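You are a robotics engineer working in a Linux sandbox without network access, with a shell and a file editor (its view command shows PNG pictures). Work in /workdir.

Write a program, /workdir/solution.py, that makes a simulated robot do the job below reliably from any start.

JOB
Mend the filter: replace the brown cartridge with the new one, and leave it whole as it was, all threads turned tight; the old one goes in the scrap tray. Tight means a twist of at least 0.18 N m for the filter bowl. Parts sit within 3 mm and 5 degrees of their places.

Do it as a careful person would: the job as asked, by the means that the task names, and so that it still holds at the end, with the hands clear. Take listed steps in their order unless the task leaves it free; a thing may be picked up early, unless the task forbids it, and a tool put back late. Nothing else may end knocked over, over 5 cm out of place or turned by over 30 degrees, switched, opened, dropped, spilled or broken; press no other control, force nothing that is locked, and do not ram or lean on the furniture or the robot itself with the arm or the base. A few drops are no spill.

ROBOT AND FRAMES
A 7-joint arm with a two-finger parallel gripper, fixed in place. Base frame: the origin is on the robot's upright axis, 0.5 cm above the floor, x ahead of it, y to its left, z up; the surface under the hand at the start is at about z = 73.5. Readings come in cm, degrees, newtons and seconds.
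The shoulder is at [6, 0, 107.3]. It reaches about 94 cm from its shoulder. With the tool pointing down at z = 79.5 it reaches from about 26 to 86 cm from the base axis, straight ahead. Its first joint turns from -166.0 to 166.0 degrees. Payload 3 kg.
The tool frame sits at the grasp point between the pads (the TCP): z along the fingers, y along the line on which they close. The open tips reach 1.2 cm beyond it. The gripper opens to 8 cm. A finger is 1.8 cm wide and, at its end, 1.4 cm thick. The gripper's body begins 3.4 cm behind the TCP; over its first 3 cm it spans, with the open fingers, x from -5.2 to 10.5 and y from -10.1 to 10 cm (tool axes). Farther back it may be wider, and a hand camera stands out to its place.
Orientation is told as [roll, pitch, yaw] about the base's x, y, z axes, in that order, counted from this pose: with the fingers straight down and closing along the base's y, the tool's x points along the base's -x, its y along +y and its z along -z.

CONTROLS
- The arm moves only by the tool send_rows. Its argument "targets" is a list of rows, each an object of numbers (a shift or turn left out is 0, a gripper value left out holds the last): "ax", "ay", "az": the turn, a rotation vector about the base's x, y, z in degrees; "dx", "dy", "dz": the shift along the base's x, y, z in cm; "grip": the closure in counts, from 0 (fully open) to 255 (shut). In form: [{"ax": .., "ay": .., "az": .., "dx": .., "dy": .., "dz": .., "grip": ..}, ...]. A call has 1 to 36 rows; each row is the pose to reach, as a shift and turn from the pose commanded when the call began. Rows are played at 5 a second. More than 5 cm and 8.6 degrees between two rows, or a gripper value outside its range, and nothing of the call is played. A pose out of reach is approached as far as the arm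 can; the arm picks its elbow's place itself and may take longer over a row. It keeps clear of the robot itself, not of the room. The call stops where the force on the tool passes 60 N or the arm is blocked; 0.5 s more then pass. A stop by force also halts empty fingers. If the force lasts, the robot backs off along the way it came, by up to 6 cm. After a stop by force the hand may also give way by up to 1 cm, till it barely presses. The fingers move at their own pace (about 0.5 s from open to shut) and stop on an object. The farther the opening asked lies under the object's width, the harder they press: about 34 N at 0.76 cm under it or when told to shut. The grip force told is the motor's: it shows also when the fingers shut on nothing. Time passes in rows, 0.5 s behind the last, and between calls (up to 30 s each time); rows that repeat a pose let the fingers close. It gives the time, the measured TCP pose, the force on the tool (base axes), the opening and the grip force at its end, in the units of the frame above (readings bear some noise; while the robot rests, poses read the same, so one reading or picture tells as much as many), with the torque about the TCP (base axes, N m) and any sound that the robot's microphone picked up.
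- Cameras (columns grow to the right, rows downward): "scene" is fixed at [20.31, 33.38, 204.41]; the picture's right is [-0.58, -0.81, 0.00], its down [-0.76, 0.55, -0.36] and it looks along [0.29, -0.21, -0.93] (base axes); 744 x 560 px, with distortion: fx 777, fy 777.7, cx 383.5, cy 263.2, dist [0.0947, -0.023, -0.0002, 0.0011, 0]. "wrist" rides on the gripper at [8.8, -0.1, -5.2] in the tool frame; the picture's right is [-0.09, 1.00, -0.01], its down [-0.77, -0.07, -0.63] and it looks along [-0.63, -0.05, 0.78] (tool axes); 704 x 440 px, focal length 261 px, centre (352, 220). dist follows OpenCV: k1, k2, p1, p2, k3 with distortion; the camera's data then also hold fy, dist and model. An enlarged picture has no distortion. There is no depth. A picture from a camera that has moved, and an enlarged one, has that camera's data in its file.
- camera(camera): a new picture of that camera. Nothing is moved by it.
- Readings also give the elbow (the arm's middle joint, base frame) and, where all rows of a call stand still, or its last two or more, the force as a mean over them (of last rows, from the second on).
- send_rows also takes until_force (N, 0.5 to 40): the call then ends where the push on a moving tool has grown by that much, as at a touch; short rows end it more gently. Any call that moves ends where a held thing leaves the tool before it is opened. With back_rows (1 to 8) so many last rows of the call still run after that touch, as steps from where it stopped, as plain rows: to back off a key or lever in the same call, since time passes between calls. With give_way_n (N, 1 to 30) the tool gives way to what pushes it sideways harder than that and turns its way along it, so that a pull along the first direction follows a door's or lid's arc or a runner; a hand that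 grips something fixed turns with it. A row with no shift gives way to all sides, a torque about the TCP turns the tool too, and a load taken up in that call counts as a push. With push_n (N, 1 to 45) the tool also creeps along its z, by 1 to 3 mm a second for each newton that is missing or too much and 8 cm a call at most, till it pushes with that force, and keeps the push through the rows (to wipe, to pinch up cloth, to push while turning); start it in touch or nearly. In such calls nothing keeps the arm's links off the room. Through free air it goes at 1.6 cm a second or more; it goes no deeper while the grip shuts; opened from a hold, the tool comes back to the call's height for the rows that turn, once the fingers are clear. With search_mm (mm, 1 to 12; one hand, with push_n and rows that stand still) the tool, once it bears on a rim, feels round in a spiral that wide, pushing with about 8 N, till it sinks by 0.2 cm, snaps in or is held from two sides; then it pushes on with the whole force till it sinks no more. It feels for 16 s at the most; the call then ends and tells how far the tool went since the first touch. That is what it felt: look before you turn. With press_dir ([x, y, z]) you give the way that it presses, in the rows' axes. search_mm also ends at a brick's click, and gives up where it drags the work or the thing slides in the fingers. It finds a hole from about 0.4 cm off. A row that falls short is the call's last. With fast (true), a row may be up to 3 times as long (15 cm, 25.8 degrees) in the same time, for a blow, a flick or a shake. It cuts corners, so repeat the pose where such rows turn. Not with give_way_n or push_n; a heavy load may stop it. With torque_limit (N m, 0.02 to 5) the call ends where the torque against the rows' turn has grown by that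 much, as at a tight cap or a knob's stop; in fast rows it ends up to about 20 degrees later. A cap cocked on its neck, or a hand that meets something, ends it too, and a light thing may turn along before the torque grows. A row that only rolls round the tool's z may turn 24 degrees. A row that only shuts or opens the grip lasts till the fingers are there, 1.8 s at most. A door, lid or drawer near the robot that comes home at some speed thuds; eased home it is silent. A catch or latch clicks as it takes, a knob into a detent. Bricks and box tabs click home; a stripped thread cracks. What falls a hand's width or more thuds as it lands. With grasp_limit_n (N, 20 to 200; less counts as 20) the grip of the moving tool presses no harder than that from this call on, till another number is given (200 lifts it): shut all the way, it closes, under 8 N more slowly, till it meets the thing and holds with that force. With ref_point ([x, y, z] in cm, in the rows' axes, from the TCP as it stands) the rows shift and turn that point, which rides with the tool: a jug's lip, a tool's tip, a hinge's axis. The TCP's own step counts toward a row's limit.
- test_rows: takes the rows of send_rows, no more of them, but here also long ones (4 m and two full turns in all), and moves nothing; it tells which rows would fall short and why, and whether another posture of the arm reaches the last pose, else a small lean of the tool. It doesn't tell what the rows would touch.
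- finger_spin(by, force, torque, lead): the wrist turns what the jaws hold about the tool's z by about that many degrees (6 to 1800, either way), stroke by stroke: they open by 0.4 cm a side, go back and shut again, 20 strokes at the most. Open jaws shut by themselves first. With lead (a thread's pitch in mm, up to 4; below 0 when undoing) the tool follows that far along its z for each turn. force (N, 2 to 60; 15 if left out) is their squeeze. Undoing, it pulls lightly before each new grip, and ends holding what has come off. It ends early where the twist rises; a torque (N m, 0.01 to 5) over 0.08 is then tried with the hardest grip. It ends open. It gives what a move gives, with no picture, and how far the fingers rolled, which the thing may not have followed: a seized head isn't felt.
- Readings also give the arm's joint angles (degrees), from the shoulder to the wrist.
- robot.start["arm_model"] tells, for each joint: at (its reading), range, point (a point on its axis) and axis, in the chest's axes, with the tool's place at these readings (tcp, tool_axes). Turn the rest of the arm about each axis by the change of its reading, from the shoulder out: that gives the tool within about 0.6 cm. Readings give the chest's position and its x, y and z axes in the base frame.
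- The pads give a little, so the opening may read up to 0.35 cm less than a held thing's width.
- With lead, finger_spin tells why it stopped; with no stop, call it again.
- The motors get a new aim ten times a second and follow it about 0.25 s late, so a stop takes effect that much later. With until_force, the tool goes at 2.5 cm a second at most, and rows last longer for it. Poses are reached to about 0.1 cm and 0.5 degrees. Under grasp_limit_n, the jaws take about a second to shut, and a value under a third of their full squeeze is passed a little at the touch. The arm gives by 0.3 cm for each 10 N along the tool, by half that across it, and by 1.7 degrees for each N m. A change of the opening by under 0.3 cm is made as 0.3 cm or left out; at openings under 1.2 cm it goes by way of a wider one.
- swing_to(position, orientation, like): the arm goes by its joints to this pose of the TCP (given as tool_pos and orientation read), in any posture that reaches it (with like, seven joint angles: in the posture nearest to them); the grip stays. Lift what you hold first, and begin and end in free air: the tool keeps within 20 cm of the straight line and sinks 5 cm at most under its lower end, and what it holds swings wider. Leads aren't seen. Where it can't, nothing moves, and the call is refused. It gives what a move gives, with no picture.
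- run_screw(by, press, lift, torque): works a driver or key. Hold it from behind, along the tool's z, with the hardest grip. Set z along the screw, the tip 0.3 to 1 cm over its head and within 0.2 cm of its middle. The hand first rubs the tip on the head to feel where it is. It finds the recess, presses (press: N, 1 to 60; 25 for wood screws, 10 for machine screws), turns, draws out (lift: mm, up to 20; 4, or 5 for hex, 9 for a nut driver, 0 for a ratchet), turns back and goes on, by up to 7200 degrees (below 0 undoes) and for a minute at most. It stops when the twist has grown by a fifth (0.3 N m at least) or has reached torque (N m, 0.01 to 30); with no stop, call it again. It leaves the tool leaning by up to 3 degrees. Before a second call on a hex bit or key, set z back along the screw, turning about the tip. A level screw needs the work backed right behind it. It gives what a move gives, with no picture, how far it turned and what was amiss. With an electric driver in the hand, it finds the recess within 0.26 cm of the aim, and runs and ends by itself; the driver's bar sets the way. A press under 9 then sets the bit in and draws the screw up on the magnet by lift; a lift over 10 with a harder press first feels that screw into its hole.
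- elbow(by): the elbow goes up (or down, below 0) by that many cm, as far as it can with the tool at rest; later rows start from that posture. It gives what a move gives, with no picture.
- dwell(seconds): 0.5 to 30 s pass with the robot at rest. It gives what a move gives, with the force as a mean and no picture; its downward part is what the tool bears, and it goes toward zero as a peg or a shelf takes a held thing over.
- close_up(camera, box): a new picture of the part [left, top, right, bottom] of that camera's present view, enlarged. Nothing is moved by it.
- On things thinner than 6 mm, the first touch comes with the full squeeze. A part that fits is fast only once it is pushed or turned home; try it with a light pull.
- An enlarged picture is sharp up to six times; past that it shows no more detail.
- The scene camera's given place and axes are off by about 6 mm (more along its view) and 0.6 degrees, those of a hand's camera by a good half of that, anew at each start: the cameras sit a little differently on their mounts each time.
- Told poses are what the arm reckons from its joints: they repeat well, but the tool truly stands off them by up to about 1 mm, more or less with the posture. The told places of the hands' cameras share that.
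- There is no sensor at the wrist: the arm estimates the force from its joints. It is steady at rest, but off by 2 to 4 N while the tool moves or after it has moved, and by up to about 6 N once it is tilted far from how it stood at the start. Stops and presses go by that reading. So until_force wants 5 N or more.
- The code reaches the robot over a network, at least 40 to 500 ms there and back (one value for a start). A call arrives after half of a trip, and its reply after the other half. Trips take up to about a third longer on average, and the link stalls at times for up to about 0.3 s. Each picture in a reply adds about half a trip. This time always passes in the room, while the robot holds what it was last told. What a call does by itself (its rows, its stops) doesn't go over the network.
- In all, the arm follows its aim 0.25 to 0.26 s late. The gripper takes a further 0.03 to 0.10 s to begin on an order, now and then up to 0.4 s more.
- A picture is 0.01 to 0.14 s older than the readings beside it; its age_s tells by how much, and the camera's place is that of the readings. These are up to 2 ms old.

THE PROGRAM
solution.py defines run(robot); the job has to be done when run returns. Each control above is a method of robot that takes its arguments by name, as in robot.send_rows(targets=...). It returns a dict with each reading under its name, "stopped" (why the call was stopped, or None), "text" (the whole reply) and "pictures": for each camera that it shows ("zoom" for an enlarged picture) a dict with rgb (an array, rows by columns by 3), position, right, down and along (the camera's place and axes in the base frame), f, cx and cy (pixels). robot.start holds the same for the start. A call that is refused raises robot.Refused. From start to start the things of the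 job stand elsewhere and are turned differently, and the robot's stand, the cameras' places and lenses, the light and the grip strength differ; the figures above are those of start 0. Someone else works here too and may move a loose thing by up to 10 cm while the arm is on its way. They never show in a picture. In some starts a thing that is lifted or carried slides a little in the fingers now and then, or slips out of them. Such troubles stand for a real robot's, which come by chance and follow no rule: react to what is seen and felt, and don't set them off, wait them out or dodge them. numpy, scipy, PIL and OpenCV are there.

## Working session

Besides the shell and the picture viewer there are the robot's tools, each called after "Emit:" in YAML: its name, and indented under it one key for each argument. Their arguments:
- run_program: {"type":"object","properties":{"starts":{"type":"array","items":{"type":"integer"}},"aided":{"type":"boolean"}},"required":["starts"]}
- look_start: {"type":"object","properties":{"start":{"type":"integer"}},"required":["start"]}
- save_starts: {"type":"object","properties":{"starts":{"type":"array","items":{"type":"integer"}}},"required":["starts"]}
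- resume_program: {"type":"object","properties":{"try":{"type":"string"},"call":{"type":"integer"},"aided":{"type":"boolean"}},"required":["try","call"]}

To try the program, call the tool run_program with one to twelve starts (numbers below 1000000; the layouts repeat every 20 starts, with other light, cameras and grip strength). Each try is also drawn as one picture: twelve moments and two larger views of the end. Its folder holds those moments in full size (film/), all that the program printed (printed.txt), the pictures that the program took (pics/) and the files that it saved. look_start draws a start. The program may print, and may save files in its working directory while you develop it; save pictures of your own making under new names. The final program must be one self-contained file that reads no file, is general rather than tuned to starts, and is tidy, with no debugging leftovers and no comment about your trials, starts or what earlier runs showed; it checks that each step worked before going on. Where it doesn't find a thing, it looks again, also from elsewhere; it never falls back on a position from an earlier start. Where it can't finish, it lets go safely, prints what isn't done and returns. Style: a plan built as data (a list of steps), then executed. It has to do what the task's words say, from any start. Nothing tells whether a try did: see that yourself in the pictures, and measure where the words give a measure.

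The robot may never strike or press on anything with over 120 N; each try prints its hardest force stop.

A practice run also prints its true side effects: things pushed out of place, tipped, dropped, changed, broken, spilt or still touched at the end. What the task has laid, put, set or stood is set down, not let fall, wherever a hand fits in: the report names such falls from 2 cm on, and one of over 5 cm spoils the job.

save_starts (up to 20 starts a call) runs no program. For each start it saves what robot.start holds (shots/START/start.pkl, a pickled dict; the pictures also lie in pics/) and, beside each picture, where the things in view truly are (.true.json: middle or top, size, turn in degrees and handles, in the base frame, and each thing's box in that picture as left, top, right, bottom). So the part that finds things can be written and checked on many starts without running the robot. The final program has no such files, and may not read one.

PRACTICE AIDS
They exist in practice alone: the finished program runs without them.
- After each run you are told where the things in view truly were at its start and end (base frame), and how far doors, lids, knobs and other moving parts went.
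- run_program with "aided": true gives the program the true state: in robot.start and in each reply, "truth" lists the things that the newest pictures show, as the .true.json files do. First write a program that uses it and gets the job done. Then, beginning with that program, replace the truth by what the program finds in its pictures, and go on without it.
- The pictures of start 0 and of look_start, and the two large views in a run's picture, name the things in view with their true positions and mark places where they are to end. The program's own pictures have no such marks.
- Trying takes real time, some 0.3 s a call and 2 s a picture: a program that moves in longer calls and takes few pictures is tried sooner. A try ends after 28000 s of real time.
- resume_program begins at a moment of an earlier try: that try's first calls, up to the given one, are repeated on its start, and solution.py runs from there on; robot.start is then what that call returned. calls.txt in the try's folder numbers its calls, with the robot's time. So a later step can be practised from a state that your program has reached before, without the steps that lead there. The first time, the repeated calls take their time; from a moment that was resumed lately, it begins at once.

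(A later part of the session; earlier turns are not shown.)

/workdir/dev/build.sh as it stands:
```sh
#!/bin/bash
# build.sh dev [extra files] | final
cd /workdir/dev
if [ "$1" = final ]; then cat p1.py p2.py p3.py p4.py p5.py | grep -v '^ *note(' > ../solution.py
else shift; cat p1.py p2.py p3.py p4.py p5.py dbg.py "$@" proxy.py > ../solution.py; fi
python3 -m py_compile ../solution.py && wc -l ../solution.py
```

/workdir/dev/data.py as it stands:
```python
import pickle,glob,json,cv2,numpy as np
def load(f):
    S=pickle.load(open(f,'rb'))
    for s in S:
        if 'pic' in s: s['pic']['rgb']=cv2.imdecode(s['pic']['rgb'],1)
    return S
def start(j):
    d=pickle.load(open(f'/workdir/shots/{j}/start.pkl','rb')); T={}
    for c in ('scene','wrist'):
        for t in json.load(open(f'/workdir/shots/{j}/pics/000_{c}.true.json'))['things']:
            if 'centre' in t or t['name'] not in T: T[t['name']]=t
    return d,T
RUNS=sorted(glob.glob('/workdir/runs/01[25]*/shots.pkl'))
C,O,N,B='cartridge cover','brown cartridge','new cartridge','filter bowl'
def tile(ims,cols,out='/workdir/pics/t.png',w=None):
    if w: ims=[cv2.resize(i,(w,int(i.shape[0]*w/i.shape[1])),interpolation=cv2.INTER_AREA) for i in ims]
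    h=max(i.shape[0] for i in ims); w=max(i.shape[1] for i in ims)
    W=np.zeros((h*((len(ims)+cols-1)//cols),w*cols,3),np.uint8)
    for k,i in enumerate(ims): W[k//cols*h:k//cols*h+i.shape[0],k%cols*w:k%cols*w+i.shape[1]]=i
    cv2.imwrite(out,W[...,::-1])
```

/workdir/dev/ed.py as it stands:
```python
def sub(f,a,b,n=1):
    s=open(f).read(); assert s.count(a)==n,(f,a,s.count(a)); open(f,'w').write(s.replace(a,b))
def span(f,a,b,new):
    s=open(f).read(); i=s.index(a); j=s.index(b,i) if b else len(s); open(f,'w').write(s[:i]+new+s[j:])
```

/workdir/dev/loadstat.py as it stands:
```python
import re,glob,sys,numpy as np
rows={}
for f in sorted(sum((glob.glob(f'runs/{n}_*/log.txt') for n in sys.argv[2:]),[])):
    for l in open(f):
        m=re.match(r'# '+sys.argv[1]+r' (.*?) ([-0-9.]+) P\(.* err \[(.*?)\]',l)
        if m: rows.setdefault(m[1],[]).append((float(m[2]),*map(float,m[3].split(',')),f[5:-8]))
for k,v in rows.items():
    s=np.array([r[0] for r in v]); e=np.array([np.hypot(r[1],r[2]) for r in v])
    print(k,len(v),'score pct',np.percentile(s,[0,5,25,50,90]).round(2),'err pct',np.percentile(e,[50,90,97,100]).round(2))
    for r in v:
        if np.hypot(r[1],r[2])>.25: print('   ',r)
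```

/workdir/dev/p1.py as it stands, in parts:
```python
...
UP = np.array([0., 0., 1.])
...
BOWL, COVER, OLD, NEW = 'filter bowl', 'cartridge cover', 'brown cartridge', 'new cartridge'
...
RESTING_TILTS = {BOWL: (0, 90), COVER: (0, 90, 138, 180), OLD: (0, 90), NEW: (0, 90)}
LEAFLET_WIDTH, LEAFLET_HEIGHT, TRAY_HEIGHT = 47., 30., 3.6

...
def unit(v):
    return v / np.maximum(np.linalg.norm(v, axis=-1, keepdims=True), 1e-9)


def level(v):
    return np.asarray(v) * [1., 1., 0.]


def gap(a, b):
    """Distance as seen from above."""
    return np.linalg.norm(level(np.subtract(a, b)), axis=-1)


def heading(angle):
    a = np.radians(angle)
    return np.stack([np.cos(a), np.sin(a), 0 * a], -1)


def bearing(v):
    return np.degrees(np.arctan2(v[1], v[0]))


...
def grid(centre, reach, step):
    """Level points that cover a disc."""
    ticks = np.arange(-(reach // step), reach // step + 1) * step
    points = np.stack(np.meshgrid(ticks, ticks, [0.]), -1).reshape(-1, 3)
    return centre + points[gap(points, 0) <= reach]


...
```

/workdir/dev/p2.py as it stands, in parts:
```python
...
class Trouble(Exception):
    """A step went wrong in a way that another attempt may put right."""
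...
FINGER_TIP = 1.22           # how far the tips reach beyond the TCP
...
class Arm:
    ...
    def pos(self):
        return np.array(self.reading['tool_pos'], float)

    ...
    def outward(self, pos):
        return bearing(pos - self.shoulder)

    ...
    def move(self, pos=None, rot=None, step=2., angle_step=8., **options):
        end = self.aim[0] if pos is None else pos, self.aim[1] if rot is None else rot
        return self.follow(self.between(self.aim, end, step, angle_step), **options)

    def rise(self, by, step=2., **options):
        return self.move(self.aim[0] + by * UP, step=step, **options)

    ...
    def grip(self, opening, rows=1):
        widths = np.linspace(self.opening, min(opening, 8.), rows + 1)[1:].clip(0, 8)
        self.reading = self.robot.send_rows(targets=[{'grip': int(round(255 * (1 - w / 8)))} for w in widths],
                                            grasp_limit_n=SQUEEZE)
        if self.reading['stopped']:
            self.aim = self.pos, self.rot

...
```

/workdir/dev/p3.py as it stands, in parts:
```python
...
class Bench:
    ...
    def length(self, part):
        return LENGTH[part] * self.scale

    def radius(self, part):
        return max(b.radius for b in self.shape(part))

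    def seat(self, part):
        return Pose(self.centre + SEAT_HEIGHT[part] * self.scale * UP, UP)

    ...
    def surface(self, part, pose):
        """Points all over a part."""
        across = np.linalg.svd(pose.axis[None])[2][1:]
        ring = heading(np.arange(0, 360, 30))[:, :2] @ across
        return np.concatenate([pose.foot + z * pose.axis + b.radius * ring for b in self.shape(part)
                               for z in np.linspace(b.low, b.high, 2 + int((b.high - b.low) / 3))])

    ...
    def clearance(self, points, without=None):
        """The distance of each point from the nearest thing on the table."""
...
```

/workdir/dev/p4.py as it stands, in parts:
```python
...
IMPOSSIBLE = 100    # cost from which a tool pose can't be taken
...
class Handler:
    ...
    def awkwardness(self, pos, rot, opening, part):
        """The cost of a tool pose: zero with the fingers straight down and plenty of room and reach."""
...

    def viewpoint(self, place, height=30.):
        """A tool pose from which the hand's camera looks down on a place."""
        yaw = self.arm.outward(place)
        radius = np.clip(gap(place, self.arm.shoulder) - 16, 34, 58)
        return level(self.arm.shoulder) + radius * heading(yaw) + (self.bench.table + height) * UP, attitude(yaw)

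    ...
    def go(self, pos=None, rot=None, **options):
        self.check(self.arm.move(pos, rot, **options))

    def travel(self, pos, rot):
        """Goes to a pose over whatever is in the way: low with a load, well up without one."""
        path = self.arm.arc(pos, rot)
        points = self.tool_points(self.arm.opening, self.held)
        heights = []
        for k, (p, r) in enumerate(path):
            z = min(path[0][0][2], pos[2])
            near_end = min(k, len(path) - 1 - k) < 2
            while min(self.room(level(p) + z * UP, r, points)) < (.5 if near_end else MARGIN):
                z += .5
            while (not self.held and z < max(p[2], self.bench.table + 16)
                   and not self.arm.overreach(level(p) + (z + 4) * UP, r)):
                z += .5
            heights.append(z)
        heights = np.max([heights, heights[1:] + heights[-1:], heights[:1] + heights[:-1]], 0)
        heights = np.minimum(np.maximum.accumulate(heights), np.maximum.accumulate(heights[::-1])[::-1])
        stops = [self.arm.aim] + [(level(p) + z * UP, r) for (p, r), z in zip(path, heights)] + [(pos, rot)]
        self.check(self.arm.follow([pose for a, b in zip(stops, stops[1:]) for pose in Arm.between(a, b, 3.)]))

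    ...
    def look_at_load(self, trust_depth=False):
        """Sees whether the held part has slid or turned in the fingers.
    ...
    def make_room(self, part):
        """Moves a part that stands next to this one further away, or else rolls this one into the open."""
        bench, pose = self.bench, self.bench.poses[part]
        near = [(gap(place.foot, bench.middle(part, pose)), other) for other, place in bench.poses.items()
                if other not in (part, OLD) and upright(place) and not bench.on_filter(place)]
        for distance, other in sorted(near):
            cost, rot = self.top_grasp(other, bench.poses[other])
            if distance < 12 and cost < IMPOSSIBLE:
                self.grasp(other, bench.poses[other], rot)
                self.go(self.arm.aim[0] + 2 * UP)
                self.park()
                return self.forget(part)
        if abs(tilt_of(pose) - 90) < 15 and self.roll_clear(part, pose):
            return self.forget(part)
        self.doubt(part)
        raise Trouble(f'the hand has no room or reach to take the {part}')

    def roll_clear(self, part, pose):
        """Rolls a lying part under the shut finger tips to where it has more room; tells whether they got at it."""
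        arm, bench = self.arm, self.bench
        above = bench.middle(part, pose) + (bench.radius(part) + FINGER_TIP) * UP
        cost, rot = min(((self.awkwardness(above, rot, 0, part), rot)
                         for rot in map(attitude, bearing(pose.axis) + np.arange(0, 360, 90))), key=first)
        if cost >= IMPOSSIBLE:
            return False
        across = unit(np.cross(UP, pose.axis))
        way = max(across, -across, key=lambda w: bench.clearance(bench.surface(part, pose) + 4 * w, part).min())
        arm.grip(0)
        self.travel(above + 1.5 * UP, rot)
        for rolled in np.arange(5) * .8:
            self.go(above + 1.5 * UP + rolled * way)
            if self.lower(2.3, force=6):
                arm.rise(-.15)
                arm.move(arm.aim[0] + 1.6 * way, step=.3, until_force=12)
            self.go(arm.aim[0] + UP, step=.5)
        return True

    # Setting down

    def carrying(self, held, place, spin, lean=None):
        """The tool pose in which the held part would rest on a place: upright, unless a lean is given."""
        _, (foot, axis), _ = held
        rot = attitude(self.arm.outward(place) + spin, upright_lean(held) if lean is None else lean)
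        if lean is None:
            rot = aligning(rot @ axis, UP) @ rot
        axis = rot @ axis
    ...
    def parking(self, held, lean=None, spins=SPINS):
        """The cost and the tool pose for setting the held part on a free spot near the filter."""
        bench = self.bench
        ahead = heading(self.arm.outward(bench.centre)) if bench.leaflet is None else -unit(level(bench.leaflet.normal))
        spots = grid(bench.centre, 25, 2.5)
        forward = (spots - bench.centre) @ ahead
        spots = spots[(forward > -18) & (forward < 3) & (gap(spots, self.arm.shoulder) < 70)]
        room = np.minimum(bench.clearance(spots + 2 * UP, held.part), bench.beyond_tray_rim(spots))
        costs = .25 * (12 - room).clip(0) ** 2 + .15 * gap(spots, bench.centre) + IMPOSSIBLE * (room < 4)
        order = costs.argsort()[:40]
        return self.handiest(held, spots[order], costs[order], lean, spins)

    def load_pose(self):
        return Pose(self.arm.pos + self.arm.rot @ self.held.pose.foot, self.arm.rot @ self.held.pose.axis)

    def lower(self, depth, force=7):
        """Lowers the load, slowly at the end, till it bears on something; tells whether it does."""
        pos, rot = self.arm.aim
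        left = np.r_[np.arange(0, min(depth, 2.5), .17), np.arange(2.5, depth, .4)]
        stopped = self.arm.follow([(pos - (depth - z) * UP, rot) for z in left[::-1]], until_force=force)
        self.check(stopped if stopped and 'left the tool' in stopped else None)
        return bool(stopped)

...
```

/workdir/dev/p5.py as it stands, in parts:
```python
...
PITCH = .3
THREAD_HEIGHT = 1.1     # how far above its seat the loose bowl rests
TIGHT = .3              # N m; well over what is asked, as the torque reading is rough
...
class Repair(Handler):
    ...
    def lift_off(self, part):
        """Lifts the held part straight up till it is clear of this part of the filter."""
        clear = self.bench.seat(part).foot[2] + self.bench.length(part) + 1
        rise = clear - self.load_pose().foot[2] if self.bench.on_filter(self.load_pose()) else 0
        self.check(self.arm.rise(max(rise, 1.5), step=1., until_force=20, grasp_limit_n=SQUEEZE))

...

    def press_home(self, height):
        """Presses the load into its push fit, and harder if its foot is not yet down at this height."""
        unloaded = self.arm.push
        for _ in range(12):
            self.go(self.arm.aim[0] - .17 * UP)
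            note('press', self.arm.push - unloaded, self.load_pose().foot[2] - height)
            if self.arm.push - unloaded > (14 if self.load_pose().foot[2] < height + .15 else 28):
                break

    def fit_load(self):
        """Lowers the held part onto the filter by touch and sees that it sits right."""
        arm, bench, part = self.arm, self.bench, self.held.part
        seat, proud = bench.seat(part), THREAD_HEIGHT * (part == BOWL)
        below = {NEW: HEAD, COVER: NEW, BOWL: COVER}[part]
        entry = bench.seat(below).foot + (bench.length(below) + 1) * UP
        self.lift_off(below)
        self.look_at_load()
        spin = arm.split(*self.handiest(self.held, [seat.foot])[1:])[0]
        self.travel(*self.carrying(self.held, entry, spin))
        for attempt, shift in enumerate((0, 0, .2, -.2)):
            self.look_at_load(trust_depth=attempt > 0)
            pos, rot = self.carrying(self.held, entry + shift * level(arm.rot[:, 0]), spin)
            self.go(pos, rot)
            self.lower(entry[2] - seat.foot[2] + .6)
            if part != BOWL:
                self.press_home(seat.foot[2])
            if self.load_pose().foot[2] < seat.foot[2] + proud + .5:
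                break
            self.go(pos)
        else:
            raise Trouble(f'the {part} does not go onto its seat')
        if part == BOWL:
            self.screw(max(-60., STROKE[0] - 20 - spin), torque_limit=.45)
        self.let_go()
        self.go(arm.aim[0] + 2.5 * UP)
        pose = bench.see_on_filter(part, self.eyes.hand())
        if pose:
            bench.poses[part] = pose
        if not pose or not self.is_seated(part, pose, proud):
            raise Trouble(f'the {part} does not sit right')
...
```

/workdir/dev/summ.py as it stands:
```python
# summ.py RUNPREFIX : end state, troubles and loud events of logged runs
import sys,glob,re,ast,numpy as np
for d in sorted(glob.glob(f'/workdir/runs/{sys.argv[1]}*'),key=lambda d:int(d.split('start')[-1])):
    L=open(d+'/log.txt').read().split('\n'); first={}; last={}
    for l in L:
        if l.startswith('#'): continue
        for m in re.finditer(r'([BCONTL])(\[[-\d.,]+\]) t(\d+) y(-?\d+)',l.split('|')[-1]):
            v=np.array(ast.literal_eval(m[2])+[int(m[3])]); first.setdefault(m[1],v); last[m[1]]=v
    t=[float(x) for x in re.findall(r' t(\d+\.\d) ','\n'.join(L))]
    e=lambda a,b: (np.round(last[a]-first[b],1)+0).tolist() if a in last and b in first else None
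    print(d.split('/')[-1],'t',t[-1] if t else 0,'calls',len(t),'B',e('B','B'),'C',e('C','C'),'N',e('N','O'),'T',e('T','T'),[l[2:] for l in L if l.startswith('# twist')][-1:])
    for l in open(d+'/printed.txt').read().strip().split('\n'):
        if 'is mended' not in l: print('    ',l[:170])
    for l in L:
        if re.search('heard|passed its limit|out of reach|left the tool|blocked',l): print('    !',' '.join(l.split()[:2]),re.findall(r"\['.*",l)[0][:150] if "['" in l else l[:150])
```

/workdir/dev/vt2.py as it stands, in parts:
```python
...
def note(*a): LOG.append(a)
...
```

```bash
cd /workdir/dev && cat > /tmp/e.py <<'EOF'
from ed import *
span('p4.py','    def roll_clear(self','    # Setting down','''    def freedom(self, part, pose, shift):
        """How well a lying part could be got at after this shift; below zero if it can't get there."""
        bench = self.bench
        points, middle = bench.surface(part, pose), bench.middle(part, pose) + shift
        room = [bench.clearance(points + share * shift, part).min() for share in np.linspace(0, 1, 6)]
        off_plate = gap(middle, bench.centre) - PLATE_RADIUS * bench.scale
        return (min(room[-1], 4) + min(off_plate, 0) - 10 * (min(room) < min(room[0] - .3, 0))
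                - 3 * (not self.within_bounds(middle)))

    def shift_clear(self, part, pose):
        """Draws or rolls a lying part into the open under the shut finger tips; tells whether they got at it."""
        arm, bench = self.arm, self.bench
        above = bench.middle(part, pose) + (bench.radius(part) + FINGER_TIP) * UP
        cost, rot = min(((self.awkwardness(above, rot, 0, part), rot)
                         for rot in map(attitude, bearing(pose.axis) + np.arange(0, 360, 90))), key=first)
        if cost >= IMPOSSIBLE:
            return False
        along = unit(level(pose.axis))
        shifts = [a * along for a in (5, -5, 10, -10)] + [a * np.cross(UP, along) for a in (4, -4)]
        shift = max(shifts, key=lambda s: self.freedom(part, pose, s))
        note('shift', [self.freedom(part, pose, s) for s in shifts])
        if abs(shift @ along) > 1:
            press, strokes = .3, [(above, shift)]
        else:
            press, strokes = .15, [(above + k * shift / 5, 2 * shift / 5) for k in range(5)]
        arm.grip(0)
        self.travel(above + 1.5 * UP, rot)
        for start, stroke in strokes:
            self.go(start + 1.5 * UP)
            if self.lower(2.3, force=6):
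                arm.rise(-press)
                arm.move(arm.aim[0] + stroke, step=.3, until_force=12)
            self.go(arm.aim[0] + 1.2 * UP, step=.4)
        return True

''')
sub('p4.py','self.roll_clear(part, pose)','self.shift_clear(part, pose)')
sub('p4.py','or else rolls this one into the open','or else shifts this one into the open')
sub('p4.py','''        ahead = heading(self.arm.outward(bench.centre)) if bench.leaflet is None else -unit(level(bench.leaflet.normal))
        spots = grid(bench.centre, 25, 2.5)
        forward = (spots - bench.centre) @ ahead
        spots = spots[(forward > -18) & (forward < 3) & (gap(spots, self.arm.shoulder) < 70)]
''','''        spots = grid(bench.centre, 25, 2.5)
        spots = spots[self.within_bounds(spots)]
''')
sub('p4.py','''    def viewpoint(self, place''','''    def within_bounds(self, places):
        """Whether places lie in easy reach, on the strip of table in front of the filter."""
        centre, leaflet = self.bench.centre, self.bench.leaflet
        ahead = heading(self.arm.outward(centre)) if leaflet is None else -unit(level(leaflet.normal))
        forward = (places - centre) @ ahead
        return (forward > -18) & (forward < 3) & (gap(places, self.arm.shoulder) < 70)

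    def viewpoint(self, place''')
sub('p1.py',"LEAFLET_WIDTH, LEAFLET_HEIGHT, TRAY_HEIGHT = 47., 30., 3.6","PLATE_RADIUS = 11.\nLEAFLET_WIDTH, LEAFLET_HEIGHT, TRAY_HEIGHT = 47., 30., 3.6")
sub('p4.py','''            z = min(path[0][0][2], pos[2])
            near_end = min(k, len(path) - 1 - k) < 2
''','''            near_end = min(k, len(path) - 1 - k) < 2
            z = p[2] if k in (0, len(path) - 1) else min(path[0][0][2], pos[2])
''')
sub('p5.py',"THREAD_HEIGHT = 1.1 ","HEADROOM = 2.           # between a carried part and the filter, as the part may slide in the fingers\nTHREAD_HEIGHT = 1.1 ")
sub('p5.py',"self.bench.length(part) + 1\n","self.bench.length(part) + HEADROOM\n")
sub('p5.py',"(bench.length(below) + 1) * UP","(bench.length(below) + HEADROOM) * UP")
span('p5.py','    def press_home(self','    def fit_load','''    def over_seat(self):
        """How far the held part is above the place where it comes to rest on the filter."""
        part = self.held.part
        return self.load_pose().foot[2] - self.bench.seat(part).foot[2] - THREAD_HEIGHT * (part == BOWL)

    def press_home(self):
        """Presses the load into its push fit, and harder while it is not yet down."""
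        unloaded = self.arm.push
        for _ in range(12):
            self.go(self.arm.aim[0] - .17 * UP)
            note('press', self.arm.push - unloaded, self.over_seat())
            if self.arm.push - unloaded > (14 if self.over_seat() < .15 else 28):
                break

    def lower_onto_seat(self):
        """Tells whether the load went all the way down."""
        self.lower(self.load_pose().foot[2] - self.bench.seat(self.held.part).foot[2] + .6)
        if self.over_seat() > 1:
            self.look_at_load()
        if self.held.part != BOWL and self.over_seat() < 1.3:
            self.press_home()
        if .5 < self.over_seat() < 1:
            self.look_at_load()
        return self.over_seat() < .5

''')
span('p5.py','''            self.lower(entry[2] - seat.foot[2] + .6)''','''        else:
            raise Trouble(f'the {part} does not go onto''','''            if self.lower_onto_seat():
                break
            self.go(level(pos) + max(pos[2], arm.pos[2] + 1.5) * UP)
''')
EOF
PYTHONPATH=. python3 /tmp/e.py && sed -n '/def over_seat/,/# Finishing/p' p5.py && cd .. && python3 dev/loadstat.py load 026 | tail -20
```

```text
    def over_seat(self):
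        """How far the held part is above the place where it comes to rest on the filter."""
        part = self.held.part
        return self.load_pose().foot[2] - self.bench.seat(part).foot[2] - THREAD_HEIGHT * (part == BOWL)

    def press_home(self):
        """Presses the load into its push fit, and harder while it is not yet down."""
        unloaded = self.arm.push
        for _ in range(12):
            self.go(self.arm.aim[0] - .17 * UP)
            note('press', self.arm.push - unloaded, self.over_seat())
            if self.arm.push - unloaded > (14 if self.over_seat() < .15 else 28):
                break

    def lower_onto_seat(self):
        """Tells whether the load went all the way down."""
        self.lower(self.load_pose().foot[2] - self.bench.seat(self.held.part).foot[2] + .6)
        if self.over_seat() > 1:
            self.look_at_load()
        if self.held.part != BOWL and self.over_seat() < 1.3:
            self.press_home()
        if .5 < self.over_seat() < 1:
            self.look_at_load()
        return self.over_seat() < .5

    def fit_load(self):
        """Lowers the held part onto the filter by touch and sees that it sits right."""
        arm, bench, part = self.arm, self.bench, self.held.part
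        seat, proud = bench.seat(part), THREAD_HEIGHT * (part == BOWL)
        below = {NEW: HEAD, COVER: NEW, BOWL: COVER}[part]
        entry = bench.seat(below).foot + (bench.length(below) + HEADROOM) * UP
        self.lift_off(below)
        self.look_at_load()
        spin = arm.split(*self.handiest(self.held, [seat.foot])[1:])[0]
        self.travel(*self.carrying(self.held, entry, spin))
        for attempt, shift in enumerate((0, 0, .2, -.2)):
            self.look_at_load(trust_depth=attempt > 0)
            pos, rot = self.carrying(self.held, entry + shift * level(arm.rot[:, 0]), spin)
            self.go(pos, rot)
            if self.lower_onto_seat():
                break
            self.go(level(pos) + max(pos[2], arm.pos[2] + 1.5) * UP)
        else:
            raise Trouble(f'the {part} does not go onto its seat')
        if part == BOWL:
            self.screw(max(-60., STROKE[0] - 20 - spin), torque_limit=.45)
        self.let_go()
        self.go(arm.aim[0] + 2.5 * UP)
        pose = bench.see_on_filter(part, self.eyes.hand())
        if pose:
            bench.poses[part] = pose
        if not pose or not self.is_seated(part, pose, proud):
            raise Trouble(f'the {part} does not sit right')

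    # Finishing
filter bowl 41 score pct [0.34 0.43 0.5  0.53 0.6 ] err pct [0.06 0.09 0.15 0.27]
    (0.43, 0.18, -0.2, 0.57, '026_start42')
cartridge cover 40 score pct [0.48 0.51 0.55 0.6  0.66] err pct [0.08 0.17 0.24 0.25]
brown cartridge 18 score pct [0.51 0.56 0.64 0.74 0.83] err pct [0.09 0.18 0.18 0.19]
new cartridge 27 score pct [0.33 0.5  0.67 0.75 0.82] err pct [0.08 0.26 0.65 0.96]
    (0.33, -0.18, 0.94, 0.37, '026_start41')
    (0.5, 0.55, 0.1, -0.14, '026_start41')
    (0.69, -0.31, 0.07, 0.02, '026_start41')
```

```bash
cd /workdir/dev && cat > /tmp/e.py <<'EOF'
from ed import *
sub('p5.py','''        if self.over_seat() > 1:
            self.look_at_load()
''','')
sub('p5.py','if .5 < self.over_seat() < 1:','if self.over_seat() > .5:')
EOF
PYTHONPATH=. python3 /tmp/e.py && ./build.sh dev
```

```text
1614 ../solution.py
```

Emit:
run_program:
  starts: [41,57,58,59,60,61,62,63,64,65,66,67]
  aided: true

```text
start 41: the program ran to its end; ended at 452 s after 276 calls; force stops 0; side effects: none; picture: runs/028_start41/film.png
truly, at the start (base frame, cm): new cartridge middle [49.5, -44.3, 78.1], turned -69.0 degrees; cartridge cover middle [58.4, -24.1, 86.2], turned -104.0 degrees; filter bowl middle [58.4, -24.1, 84.2], turned -104.0 degrees; brown cartridge middle [58.4, -24.1, 82.1], turned -104.0 degrees; scrap tray top [61.7, 0.4, 74.8], turned -117.0 degrees; scrap tray middle [61.7, 0.4, 76.2], turned -117.0 degrees
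truly, at the end (base frame, cm): new cartridge middle [58.4, -24.1, 82.1], turned -55.0 degrees; cartridge cover middle [58.3, -24.1, 86.2], turned -97.0 degrees; filter bowl middle [58.4, -24.1, 84.2], turned -57.0 degrees; brown cartridge middle [62.0, 0.5, 78.5], turned -69.0 degrees; scrap tray top [61.7, 0.4, 74.8], turned -117.0 degrees; scrap tray middle [61.7, 0.4, 76.2], turned -117.0 degrees
Trying to put the new cartridge in: the new cartridge is not where it was.
The filter is mended.

start 57: the program ran to its end; ended at 488 s after 260 calls; force stops 0; side effects: none; picture: runs/028_start57/film.png
truly, at the start (base frame, cm): new cartridge middle [75.5, 36.0, 78.0], turned 114.0 degrees; cartridge cover middle [54.5, 44.8, 86.7], turned -39.0 degrees; filter bowl middle [54.5, 44.8, 84.5], turned -39.0 degrees; brown cartridge middle [54.5, 44.8, 82.3], turned -39.0 degrees; scrap tray top [34.0, 62.1, 74.4], turned -53.0 degrees; scrap tray middle [34.0, 62.1, 75.8], turned -53.0 degrees
truly, at the end (base frame, cm): new cartridge middle [54.5, 44.8, 82.3], turned 129.0 degrees; cartridge cover middle [54.5, 44.8, 86.7], turned -33.0 degrees; filter bowl middle [54.5, 44.8, 84.5], turned -88.0 degrees; brown cartridge middle [34.1, 62.1, 78.4], turned -16.0 degrees; scrap tray top [34.0, 62.1, 74.4], turned -53.0 degrees; scrap tray middle [34.0, 62.1, 75.8], turned -53.0 degrees
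Trying to unscrew the bowl and stand it aside: the filter bowl slipped out of the fingers.
The filter is mended.

start 58: the program ran to its end; ended at 422 s after 253 calls; force stops 0; side effects: none; picture: runs/028_start58/film.png
truly, at the start (base frame, cm): new cartridge middle [23.1, 76.7, 77.5], turned -173.0 degrees; cartridge cover middle [24.3, 65.8, 85.3], turned -11.0 degrees; filter bowl middle [24.3, 65.8, 83.3], turned -11.0 degrees; brown cartridge middle [24.3, 65.8, 81.3], turned -11.0 degrees; scrap tray top [1.0, 68.8, 74.4], turned -25.0 degrees
truly, at the end (base frame, cm): new cartridge middle [24.3, 65.9, 81.3], turned 169.0 degrees; cartridge cover middle [24.2, 65.9, 85.3], turned -6.0 degrees; filter bowl middle [24.3, 65.8, 83.3], turned 10.0 degrees; brown cartridge middle [0.9, 68.9, 77.9], turned 4.0 degrees; scrap tray top [1.0, 68.8, 74.4], turned -25.0 degrees; scrap tray middle [1.0, 68.8, 75.7], turned -25.0 degrees
Trying to screw the bowl tight: the bowl is not seen on the filter.
The filter is mended.

start 59: the program ran to its end; ended at 377 s after 237 calls; force stops 0; side effects: none; picture: runs/028_start59/film.png
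truly, at the start (base frame, cm): new cartridge middle [20.7, -77.1, 78.0], turned 96.0 degrees; cartridge cover middle [27.7, -63.4, 85.8], turned -144.0 degrees; filter bowl middle [27.7, -63.4, 83.8], turned -144.0 degrees; brown cartridge middle [27.7, -63.4, 81.8], turned -144.0 degrees; scrap tray top [47.5, -47.1, 74.8], turned -157.0 degrees; scrap tray middle [47.5, -47.1, 76.3], turned -157.0 degrees
truly, at the end (base frame, cm): new cartridge middle [27.7, -63.4, 81.8], turned 119.0 degrees; cartridge cover middle [27.7, -63.4, 85.8], turned -144.0 degrees; filter bowl middle [27.7, -63.4, 83.8], turned -112.0 degrees; brown cartridge middle [47.7, -47.2, 78.4], turned -142.0 degrees; scrap tray top [47.5, -47.1, 74.8], turned -157.0 degrees; scrap tray middle [47.5, -47.1, 76.3], turned -157.0 degrees
The filter is mended.

start 60: the program ran to its end; ended at 454 s after 257 calls; force stops 0; side effects: none; picture: runs/028_start60/film.png
truly, at the start (base frame, cm): new cartridge middle [70.5, -9.7, 77.0], turned -154.0 degrees; cartridge cover middle [64.8, 6.4, 84.6], turned -77.0 degrees; filter bowl middle [64.8, 6.4, 82.6], turned -77.0 degrees; brown cartridge middle [64.8, 6.4, 80.7], turned -77.0 degrees; scrap tray top [57.8, 31.0, 73.9], turned -89.0 degrees
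truly, at the end (base frame, cm): new cartridge middle [64.9, 6.4, 80.7], turned -139.0 degrees; cartridge cover middle [64.9, 6.4, 84.6], turned -76.0 degrees; filter bowl middle [64.8, 6.4, 82.6], turned -153.0 degrees; brown cartridge middle [57.8, 31.1, 77.4], turned -67.0 degrees; scrap tray top [57.9, 31.0, 73.9], turned -89.0 degrees; scrap tray middle [57.9, 31.0, 75.2], turned -89.0 degrees
The filter is mended.

start 61: the program ran to its end; ended at 550 s after 273 calls; force stops 0; side effects: none; picture: runs/028_start61/film.png
truly, at the start (base frame, cm): new cartridge middle [49.5, -44.3, 78.1], turned -69.0 degrees; cartridge cover middle [58.4, -24.1, 86.2], turned -104.0 degrees; filter bowl middle [58.4, -24.1, 84.2], turned -104.0 degrees; brown cartridge middle [58.4, -24.1, 82.1], turned -104.0 degrees; scrap tray top [61.7, 0.4, 74.8], turned -117.0 degrees
truly, at the end (base frame, cm): new cartridge middle [58.4, -24.1, 82.1], turned -63.0 degrees; cartridge cover middle [58.4, -24.2, 86.2], turned -97.0 degrees; filter bowl middle [58.4, -24.1, 84.2], turned -55.0 degrees; brown cartridge middle [62.0, 0.5, 78.5], turned -69.0 degrees; scrap tray top [61.7, 0.4, 74.8], turned -117.0 degrees; scrap tray middle [61.7, 0.4, 76.2], turned -117.0 degrees
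The filter is mended.

start 62: the program ran to its end; ended at 407 s after 261 calls; force stops 0; side effects: none; picture: runs/028_start62/film.png
truly, at the start (base frame, cm): new cartridge middle [67.5, 19.5, 78.2], turned -11.0 degrees; cartridge cover middle [60.3, 43.8, 85.8], turned -50.0 degrees; filter bowl middle [60.3, 43.8, 83.9], turned -50.0 degrees; brown cartridge middle [60.3, 43.8, 81.9], turned -50.0 degrees; scrap tray top [43.0, 61.1, 75.1], turned -59.0 degrees
truly, at the end (base frame, cm): new cartridge middle [60.4, 43.8, 81.9], turned 40.0 degrees; cartridge cover middle [60.4, 43.8, 85.8], turned -49.0 degrees; filter bowl middle [60.3, 43.8, 83.9], turned -113.0 degrees; brown cartridge middle [43.0, 61.2, 78.6], turned -48.0 degrees; scrap tray top [43.0, 61.1, 75.1], turned -59.0 degrees; scrap tray middle [43.0, 61.1, 76.5], turned -59.0 degrees; leaflet middle [77.5, 59.2, 87.0], turned -51.0 degrees
The filter is mended.

start 63: the program ran to its end; ended at 452 s after 263 calls; force stops 0; side effects: none; picture: runs/028_start63/film.png
truly, at the start (base frame, cm): new cartridge middle [82.5, 7.2, 77.9], turned -119.0 degrees; cartridge cover middle [74.5, 24.0, 86.7], turned -55.0 degrees; filter bowl middle [74.5, 24.0, 84.4], turned -55.0 degrees; brown cartridge middle [74.5, 24.0, 82.2], turned -55.0 degrees; scrap tray top [62.8, 42.9, 74.3], turned -39.0 degrees
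truly, at the end (base frame, cm): new cartridge middle [74.5, 24.0, 82.2], turned -91.0 degrees; cartridge cover middle [74.5, 24.1, 86.7], turned -55.0 degrees; filter bowl middle [74.5, 24.0, 84.4], turned -97.0 degrees; brown cartridge middle [62.6, 42.8, 78.3], turned -58.0 degrees; scrap tray top [62.8, 42.9, 74.3], turned -39.0 degrees; scrap tray middle [62.8, 42.9, 75.6], turned -39.0 degrees; leaflet middle [94.3, 33.4, 87.1], turned -59.0 degrees
The filter is mended.

start 64: the program ran to its end; ended at 421 s after 253 calls; force stops 0; side effects: none; picture: runs/028_start64/film.png
truly, at the start (base frame, cm): new cartridge middle [74.0, 31.4, 77.7], turned 158.0 degrees; cartridge cover middle [62.8, 30.8, 86.0], turned -58.0 degrees; filter bowl middle [62.8, 30.8, 83.8], turned -58.0 degrees; brown cartridge middle [62.8, 30.8, 81.7], turned -58.0 degrees; scrap tray top [51.8, 51.1, 74.3], turned -56.0 degrees
truly, at the end (base frame, cm): new cartridge middle [62.8, 30.8, 81.7], turned 177.0 degrees; cartridge cover middle [62.8, 30.9, 86.0], turned -57.0 degrees; filter bowl middle [62.8, 30.8, 83.8], turned 15.0 degrees; brown cartridge middle [51.9, 51.4, 78.1], turned -34.0 degrees; scrap tray top [51.8, 51.1, 74.3], turned -56.0 degrees; scrap tray middle [51.8, 51.1, 75.7], turned -56.0 degrees
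The filter is mended.

start 65: the program ran to its end; ended at 392 s after 259 calls; force stops 0; side effects: none; picture: runs/028_start65/film.png
truly, at the start (base frame, cm): new cartridge middle [78.7, 23.2, 77.1], turned -103.0 degrees; cartridge cover middle [60.6, 36.7, 85.3], turned -41.0 degrees; filter bowl middle [60.6, 36.7, 83.2], turned -41.0 degrees; brown cartridge middle [60.6, 36.7, 81.1], turned -41.0 degrees; scrap tray top [40.0, 53.1, 73.8], turned -27.0 degrees
truly, at the end (base frame, cm): new cartridge middle [60.7, 36.7, 81.1], turned -56.0 degrees; cartridge cover middle [60.6, 36.7, 85.3], turned -41.0 degrees; filter bowl middle [60.6, 36.7, 83.2], turned -54.0 degrees; brown cartridge middle [40.1, 53.4, 77.5], turned -47.0 degrees; scrap tray top [40.0, 53.1, 73.8], turned -27.0 degrees; scrap tray middle [40.0, 53.1, 75.2], turned -27.0 degrees
The filter is mended.

start 66: the program ran to its end; ended at 417 s after 261 calls; force stops 0; side effects: none; picture: runs/028_start66/film.png
truly, at the start (base frame, cm): new cartridge middle [77.7, 6.2, 77.1], turned 1.0 degrees; cartridge cover middle [75.7, 27.3, 84.7], turned -54.0 degrees; filter bowl middle [75.7, 27.3, 82.8], turned -54.0 degrees; brown cartridge middle [75.7, 27.3, 80.8], turned -54.0 degrees; scrap tray top [60.6, 45.0, 74.1], turned -55.0 degrees; scrap tray middle [60.6, 45.0, 75.4], turned -55.0 degrees
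truly, at the end (base frame, cm): new cartridge middle [75.8, 27.3, 80.8], turned 2.0 degrees; cartridge cover middle [75.8, 27.4, 84.7], turned -54.0 degrees; filter bowl middle [75.7, 27.3, 82.8], turned -87.0 degrees; brown cartridge middle [60.6, 45.0, 77.5], turned -17.0 degrees; scrap tray top [60.6, 45.0, 74.1], turned -55.0 degrees; scrap tray middle [60.6, 45.0, 75.4], turned -55.0 degrees
The filter is mended.

start 67: the program ran to its end; ended at 437 s after 262 calls; force stops 0; side effects: none; picture: runs/028_start67/film.png
truly, at the start (base frame, cm): new cartridge middle [74.3, -1.4, 78.1], turned -101.0 degrees; cartridge cover middle [62.6, -3.6, 85.9], turned -90.0 degrees; filter bowl middle [62.6, -3.6, 83.9], turned -90.0 degrees; brown cartridge middle [62.6, -3.6, 81.9], turned -90.0 degrees; scrap tray top [63.4, 21.7, 74.9], turned -109.0 degrees
truly, at the end (base frame, cm): new cartridge middle [62.6, -3.7, 81.9], turned -108.0 degrees; cartridge cover middle [62.6, -3.8, 85.9], turned -90.0 degrees; filter bowl middle [62.6, -3.6, 83.9], turned 167.0 degrees; brown cartridge middle [63.4, 21.7, 78.5], turned -61.0 degrees; scrap tray top [63.4, 21.7, 74.9], turned -109.0 degrees; scrap tray middle [63.4, 21.7, 76.3], turned -109.0 degrees
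Trying to put the new cartridge in: the new cartridge slipped out of the fingers.
The filter is mended.
```

```bash
cd /workdir && python3 dev/summ.py 028; grep -n "on filter" runs/028_start58/log.txt | cut -c1-160; python3 dev/loadstat.py "on filter" 028
```

```text
028_start41 t 452.1 calls 277 B [0.0, 0.0, 0.0, 0.0] C [-0.1, 0.0, 0.0, 0.0] N [0.0, 0.0, 0.0, 0.0] T [0.0, 0.0, 0.0, 0.0] ['twist 1.29 0.16 ']
     Trying to put the new cartridge in: the new cartridge is not where it was.
028_start57 t 487.9 calls 259 B [0.0, 0.0, 0.0, 0.0] C [0.0, 0.0, 0.0, 0.0] N [0.0, 0.0, 0.0, 0.0] T [0.0, 0.0, 0.0, 0.0] ['twist 1.0 0.16 ']
     Trying to unscrew the bowl and stand it aside: the filter bowl slipped out of the fingers.
    ! 63 park/set_down/travel ['stopped in row 13: the held thing left the tool; the commanded pose is now the m'] | B[36.7,32.4,77.4] t88 y135
028_start58 t 421.9 calls 253 B [0.0, 0.0, 0.0, 0.0] C [-0.1, 0.1, 0.0, 0.0] N [0.0, 0.1, 0.0, 0.0] T [0.0, 0.0, 0.0, 0.0] ['twist 0.69 0.08 ']
     Trying to screw the bowl tight: the bowl is not seen on the filter.
028_start59 t 377.4 calls 237 B [0.0, 0.0, 0.0, 0.0] C [0.0, 0.0, 0.0, 0.0] N [0.0, 0.0, 0.0, 0.0] T [0.0, 0.0, 0.0, 0.0] ['twist 0.87 0.07 ']
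028_start60 t 454.2 calls 258 B [0.0, 0.0, 0.0, 0.0] C [0.1, 0.0, 0.0, 0.0] N [0.1, 0.0, 0.0, 0.0] T [0.1, 0.0, 0.0, 0.0] ['twist 0.91 -0.04 ']
028_start61 t 549.4 calls 274 B [0.0, 0.0, 0.0, 0.0] C [0.0, -0.1, 0.0, 0.0] N [0.0, 0.0, 0.0, 0.0] T [0.0, 0.0, 0.0, 0.0] ['twist 0.66 0.19 ']
028_start62 t 406.8 calls 263 B [0.0, 0.0, 0.0, 0.0] C [0.1, 0.0, 0.0, 0.0] N [0.1, 0.0, 0.0, 0.0] T [0.0, 0.0, 0.0, 0.0] ['twist 0.84 0.03 ']
028_start63 t 452.1 calls 264 B [0.0, 0.0, 0.0, 0.0] C [0.0, 0.1, 0.0, 0.0] N [0.0, 0.0, 0.0, 0.0] T [0.0, 0.0, 0.0, 0.0] ['twist 1.06 0.06 ']
028_start64 t 421.1 calls 253 B [0.0, 0.0, 0.0, 0.0] C [0.0, 0.1, 0.0, 0.0] N [0.0, 0.0, 0.0, 0.0] T [0.0, 0.0, 0.0, 0.0] ['twist 0.79 0.1 ']
028_start65 t 392.1 calls 260 B [0.0, 0.0, 0.0, 0.0] C [0.0, 0.0, 0.0, 0.0] N [0.1, 0.0, 0.0, 0.0] T [0.0, 0.0, 0.0, 0.0] ['twist 0.89 -0.02 ']
028_start66 t 417.1 calls 263 B [0.0, 0.0, 0.0, 0.0] C [0.1, 0.1, 0.0, 0.0] N [0.1, 0.0, 0.0, 0.0] T [0.0, 0.0, 0.0, 0.0] ['twist 1.22 -0.04 ']
028_start67 t 436.5 calls 263 B [0.0, 0.0, 0.0, 0.0] C [0.0, -0.2, 0.0, 0.0] N [0.0, -0.1, 0.0, 0.0] T [0.0, 0.0, 0.0, 0.0] ['twist 0.73 0.08 ']
     Trying to put the new cartridge in: the new cartridge slipped out of the fingers.
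    ! 131 install/fit_load/travel ['stopped in row 5: the held thing left the tool; the commanded pose is now the me'] | N[72.4,-1.8,78.1] t0 y-105
26:# on filter filter bowl 0.58 P([24.26, 65.82, 77.92] t0.0 b0) err [-0.04,0.02,0.07] tt0
34:# on filter filter bowl 0.47 P([24.22, 65.81, 78.13] t0.0 b0) err [-0.08,0.01,0.18] tt0
42:# on filter filter bowl 0.48 P([24.23, 65.83, 78.22] t0.0 b0) err [-0.07,0.03,0.07] tt0
50:# on filter filter bowl 0.49 P([24.23, 65.84, 78.4] t0.0 b0) err [-0.07,0.04,0.15] tt0
58:# on filter filter bowl 0.46 P([24.24, 65.85, 78.54] t0.0 b0) err [-0.06,0.05,0.09] tt0
67:# on filter filter bowl 0.48 P([24.23, 65.83, 78.68] t0.0 b0) err [-0.07,0.03,0.13] tt0
95:# on filter cartridge cover 0.76 P([24.29, 65.81, 84.23] t0.0 b0) err [-0.01,0.01,0.13] tt0
99:# on filter cartridge cover 0.58 P([24.28, 65.82, 84.25] t0.0 b0) err [-0.02,0.02,0.15] tt0
106:# on filter brown cartridge 0.73 P([24.3, 65.82, 77.87] t0.0 b0) err [-0.0,0.02,0.12] tt0
133:# on filter brown cartridge 0.68 P([24.36, 65.8, 77.89] t0.0 b0) err [0.06,0.0,0.14] tt0
137:# on filter brown cartridge 0.6 P([24.37, 65.81, 78.83] t0.0 b0) err [0.07,0.01,1.08] tt0
192:# on filter new cartridge 0.69 P([24.3, 65.78, 77.92] t0.0 b0) err [-0.0,-0.02,0.17] tt0
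232:# on filter cartridge cover 0.74 P([24.27, 65.88, 84.23] t0.0 b0) err [0.07,-0.02,0.13] tt0
259:# on filter filter bowl 0.55 P([24.4, 65.85, 78.43] t0.0 b0) err [0.1,0.05,-0.12] tt0
262:# on filter filter bowl 0.48 P([24.31, 65.88, 78.61] t0.0 b0) err [0.01,0.08,0.06] tt0
271:# on filter filter bowl 0.28 P([24.45, 65.84, 78.77] t0.0 b0) err [0.15,0.04,0.42] tt0
281:# on filter filter bowl 0.49 P([24.34, 65.82, 78.46] t0.0 b0) err [0.04,0.02,0.11] tt0
290:# on filter filter bowl 0.35 P([24.32, 65.83, 78.32] t0.0 b0) err [0.02,0.03,0.07] tt0
300:# on filter filter bowl 0.37 P([24.27, 65.83, 78.13] t0.0 b0) err [-0.03,0.03,-0.02] tt0
310:# on filter filter bowl 0.32 P([24.32, 65.85, 78.02] t0.0 b0) err [0.02,0.05,0.07] tt0
327:# on filter filter bowl 0.57 P([24.24, 65.83, 77.92] t0.0 b0) err [-0.06,0.03,0.07] tt0
filter bowl 184 score pct [0.28 0.4  0.47 0.55 0.63] err pct [0.07 0.17 0.27 0.3 ]
    (0.52, -0.22, 0.16, 0.36, '028_start63')
    (0.55, -0.22, 0.15, 0.45, '028_start63')
    (0.5, -0.22, 0.21, 0.48, '028_start63')
    (0.52, -0.2, 0.19, 0.41, '028_start63')
    (0.54, -0.22, 0.2, 0.48, '028_start63')
    (0.59, -0.22, 0.14, 0.58, '028_start63')
    (0.43, 0.17, -0.19, 0.45, '028_start63')
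    (0.43, 0.16, -0.24, 0.57, '028_start63')
    (0.43, 0.18, -0.21, 0.54, '028_start63')
cartridge cover 36 score pct [0.58 0.6  0.7  0.74 0.82] err pct [0.07 0.11 0.17 0.19]
brown cartridge 36 score pct [0.42 0.53 0.62 0.69 0.75] err pct [0.07 0.17 0.19 0.2 ]
new cartridge 12 score pct [0.63 0.65 0.68 0.7  0.73] err pct [0.04 0.16 0.22 0.24]
```

```bash
cd /workdir && cat dev/loadstat.py; grep -n "# fit\|# on filter\|# twist" runs/028_start63/log.txt | cut -c1-170
```

```text
import re,glob,sys,numpy as np
rows={}
for f in sorted(sum((glob.glob(f'runs/{n}_*/log.txt') for n in sys.argv[2:]),[])):
    for l in open(f):
        m=re.match(r'# '+sys.argv[1]+r' (.*?) ([-0-9.]+) P\(.* err \[(.*?)\]',l)
        if m: rows.setdefault(m[1],[]).append((float(m[2]),*map(float,m[3].split(',')),f[5:-8]))
for k,v in rows.items():
    s=np.array([r[0] for r in v]); e=np.array([np.hypot(r[1],r[2]) for r in v])
    print(k,len(v),'score pct',np.percentile(s,[0,5,25,50,90]).round(2),'err pct',np.percentile(e,[50,90,97,100]).round(2))
    for r in v:
        if np.hypot(r[1],r[2])>.25: print('   ',r)
9:# fit [0.5,0.49] [74.5,23.86,73.7] 1.08 [-0.14,0.04,0.02,-1.34,0.39,-0.08] 
16:# fit [0.49,0.47,0.37,0.36,0.42] [74.38,24.19,74.59] 1.07 [0.46,-0.17,0.1,0.16,-0.67,0.07] 
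21:# fit [0.54,0.55,0.56,0.28,0.59] [74.36,24.09,74.45] 1.11 [0.31,-0.15,-0.11,0.21,-0.63,-0.19] 
26:# on filter filter bowl 0.59 P([74.36, 24.17, 78.71] t0.0 b0) err [-0.14,0.17,0.51] tt0
34:# on filter filter bowl 0.52 P([74.28, 24.16, 78.76] t0.0 b0) err [-0.22,0.16,0.36] tt0
42:# on filter filter bowl 0.55 P([74.28, 24.15, 78.95] t0.0 b0) err [-0.22,0.15,0.45] tt0
50:# on filter filter bowl 0.5 P([74.28, 24.21, 79.18] t0.0 b0) err [-0.22,0.21,0.48] tt0
58:# on filter filter bowl 0.52 P([74.3, 24.19, 79.31] t0.0 b0) err [-0.2,0.19,0.41] tt0
67:# on filter filter bowl 0.54 P([74.28, 24.2, 79.48] t0.0 b0) err [-0.22,0.2,0.48] tt0
75:# on filter filter bowl 0.58 P([74.34, 24.17, 79.67] t0.0 b0) err [-0.16,0.17,0.47] tt0
104:# on filter cartridge cover 0.64 P([74.34, 23.95, 85.54] t0.0 b0) err [-0.16,-0.05,0.19] tt0
108:# on filter cartridge cover 0.59 P([74.32, 23.93, 85.43] t0.0 b0) err [-0.18,-0.07,0.08] tt0
115:# on filter brown cartridge 0.53 P([74.4, 23.96, 78.52] t0.0 b0) err [-0.1,-0.14,0.32] tt0
141:# on filter brown cartridge 0.53 P([74.36, 23.96, 78.47] t0.0 b0) err [-0.14,-0.14,0.27] tt0
145:# on filter brown cartridge 0.42 P([74.38, 23.97, 79.82] t0.0 b0) err [-0.12,-0.13,1.62] tt0
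202:# on filter new cartridge 0.7 P([74.33, 23.93, 78.54] t0.0 b0) err [-0.17,-0.17,0.34] tt0
246:# on filter cartridge cover 0.66 P([74.39, 24.07, 85.5] t0.0 b0) err [-0.11,-0.03,0.15] tt0
273:# on filter filter bowl 0.59 P([74.28, 24.14, 79.78] t0.0 b0) err [-0.22,0.14,0.58] tt0
276:# on filter filter bowl 0.51 P([74.52, 23.94, 79.54] t0.0 b0) err [0.02,-0.06,0.34] tt0
281:# twist 0.08 0.09 
285:# on filter filter bowl 0.43 P([74.67, 23.81, 79.55] t0.0 b0) err [0.17,-0.19,0.45] tt0
290:# twist 0.18 0.17 
294:# on filter filter bowl 0.32 P([74.35, 24.1, 79.22] t0.0 b0) err [-0.15,0.1,0.32] tt0
299:# twist 0.0 0.02 
303:# on filter filter bowl 0.43 P([74.66, 23.76, 79.27] t0.0 b0) err [0.16,-0.24,0.57] tt0
308:# twist 0.21 0.23 
312:# on filter filter bowl 0.3 P([74.35, 24.09, 78.93] t0.0 b0) err [-0.15,0.09,0.33] tt0
318:# twist 0.09 0.11 
322:# on filter filter bowl 0.43 P([74.68, 23.79, 78.94] t0.0 b0) err [0.18,-0.21,0.54] tt0
328:# twist 0.09 0.08 
332:# on filter filter bowl 0.36 P([74.34, 24.1, 78.59] t0.0 b0) err [-0.16,0.1,0.29] tt0
339:# twist 1.06 0.06 
342:# on filter filter bowl 0.49 P([74.41, 23.92, 78.61] t0.0 b0) err [-0.09,-0.08,0.41] tt0
```

```bash
cd /workdir && cat dev/show.py; sed -n 262,282p runs/028_start58/log.txt | cut -c1-220
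```

```text
# show.py run n1 n2 ... : pictures taken at those calls
import sys; sys.path.insert(0,'/workdir/dev')
from data import *
ims=[]
for a in sys.argv[1:]:
    if not a.isdigit(): S={s['n']:s for s in pickle.load(open(f'/workdir/runs/{a}/all.pkl','rb'))}; r=a; continue
    im=cv2.imdecode(S[int(a)]['pic']['rgb'],1); cv2.putText(im,r+' '+a,(5,25),0,.8,(255,255,0),2); ims.append(im)
tile(ims,min(3,len(ims)),w=620)
# on filter filter bowl 0.48 P([24.31, 65.88, 78.61] t0.0 b0) err [0.01,0.08,0.06] tt0
197 tighten/tightening_stroke/take_knob  until=10 n=4 t302.7 [24.34,65.86,89.51] [0.0,0.2,177.2] F[-1.6,-1.0,-1.4] Tz0.1 w6.69 g0.0 j7:-86.2 | 
198 tightening_stroke/take_knob/grip  grasp=30 n=1 t305.3 [24.36,65.83,89.46] [0.1,0.2,177.6] F[-1.8,-1.1,-1.5] Tz0.03 w3.17 g30.2 j7:-86.5 | 
199 tighten/tightening_stroke/screw  grasp=50 torqu=0.45 n=22 t310.5 [24.23,65.84,89.3] [0.1,0.1,-0.9] F[-4.3,-0.6,-1.3] Tz0.09 w3.14 g49.3 j7:77.7 | B[24.3,65.8,83.8] t0 y-5
200 tighten/tightening_stroke/grip  grasp=30 n=1 t311.6 [24.35,65.81,89.34] [0.1,0.1,-0.6] F[-0.9,0.0,-1.2] Tz0.04 w5.63 g0.2 j7:77.4 | 
# twist 0.09 0.04 
201 tighten/tightening_stroke/take_knob  n=1 t312.4 [24.33,65.79,89.67] [0.1,0.1,-0.6] F[-0.8,-0.4,-1.3] Tz-0.05 w5.63 g0.0 j7:77.4 | 
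202 tighten/tightening_stroke/take_knob  n=8 t314.6 [24.31,65.85,89.62] [0.3,0.2,178.0] F[-1.2,-0.1,-0.6] Tz-0.05 w5.63 g0.1 j7:-87.3 | 
203 tightening_stroke/take_knob/hand camera camer=wrist | 
# on filter filter bowl 0.28 P([24.45, 65.84, 78.77] t0.0 b0) err [0.15,0.04,0.42] tt0
204 _run_code/make_safe/grip  grasp=30 n=1 t316.0 [24.33,65.85,89.65] [0.3,0.2,177.5] F[-0.9,-0.2,-0.7] Tz-0.07 w7.14 g0.1 j7:-86.9 | 
205 _run_code/make_safe/rise  until=15 n=2 t318.2 [24.35,65.82,93.59] [0.3,0.1,177.5] F[-0.9,-1.4,-1.4] Tz-0.06 w7.14 g0.0 j7:-88.0 | 
206 locate/lookouts/travel  n=16 t322.1 [16.47,51.52,104.07] [0.2,0.1,78.5] F[-1.0,-0.7,-0.3] Tz-0.06 w7.14 g0.1 j7:-1.2 | 
207 locate/lookouts/hand camera camer=wrist | 
208 locate/lookouts/travel  n=6 t324.2 [23.85,49.48,104.05] [0.3,0.2,70.5] F[-0.6,-1.3,-1.4] Tz0.01 w7.14 g0.1 j7:-1.5 | 
209 locate/lookouts/hand camera camer=wrist | 
# anywhere filter bowl [0.56,0.21,0.19] P([24.28, 65.81, 78.45] t0.0 b0) err [-0.02,0.01,0.1] tt0
210 tightening_stroke/take_knob/travel  n=17 t330.2 [24.32,65.8,93.35] [0.3,-0.1,177.4] F[-1.5,-0.6,-0.5] Tz0.03 w7.14 g0.0 j7:-87.9 | 
211 tightening_stroke/take_knob/hand camera camer=wrist | 
# on filter filter bowl 0.49 P([24.34, 65.82, 78.46] t0.0 b0) err [0.04,0.02,0.11] tt0
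212 tighten/tightening_stroke/take_knob  until=10 n=4 t332.8 [24.39,65.83,89.28] [0.3,-0.1,177.3] F[-1.6,-1.4,-0.6] Tz0.08 w7.14 g0.1 j7:-86.7 | 
```

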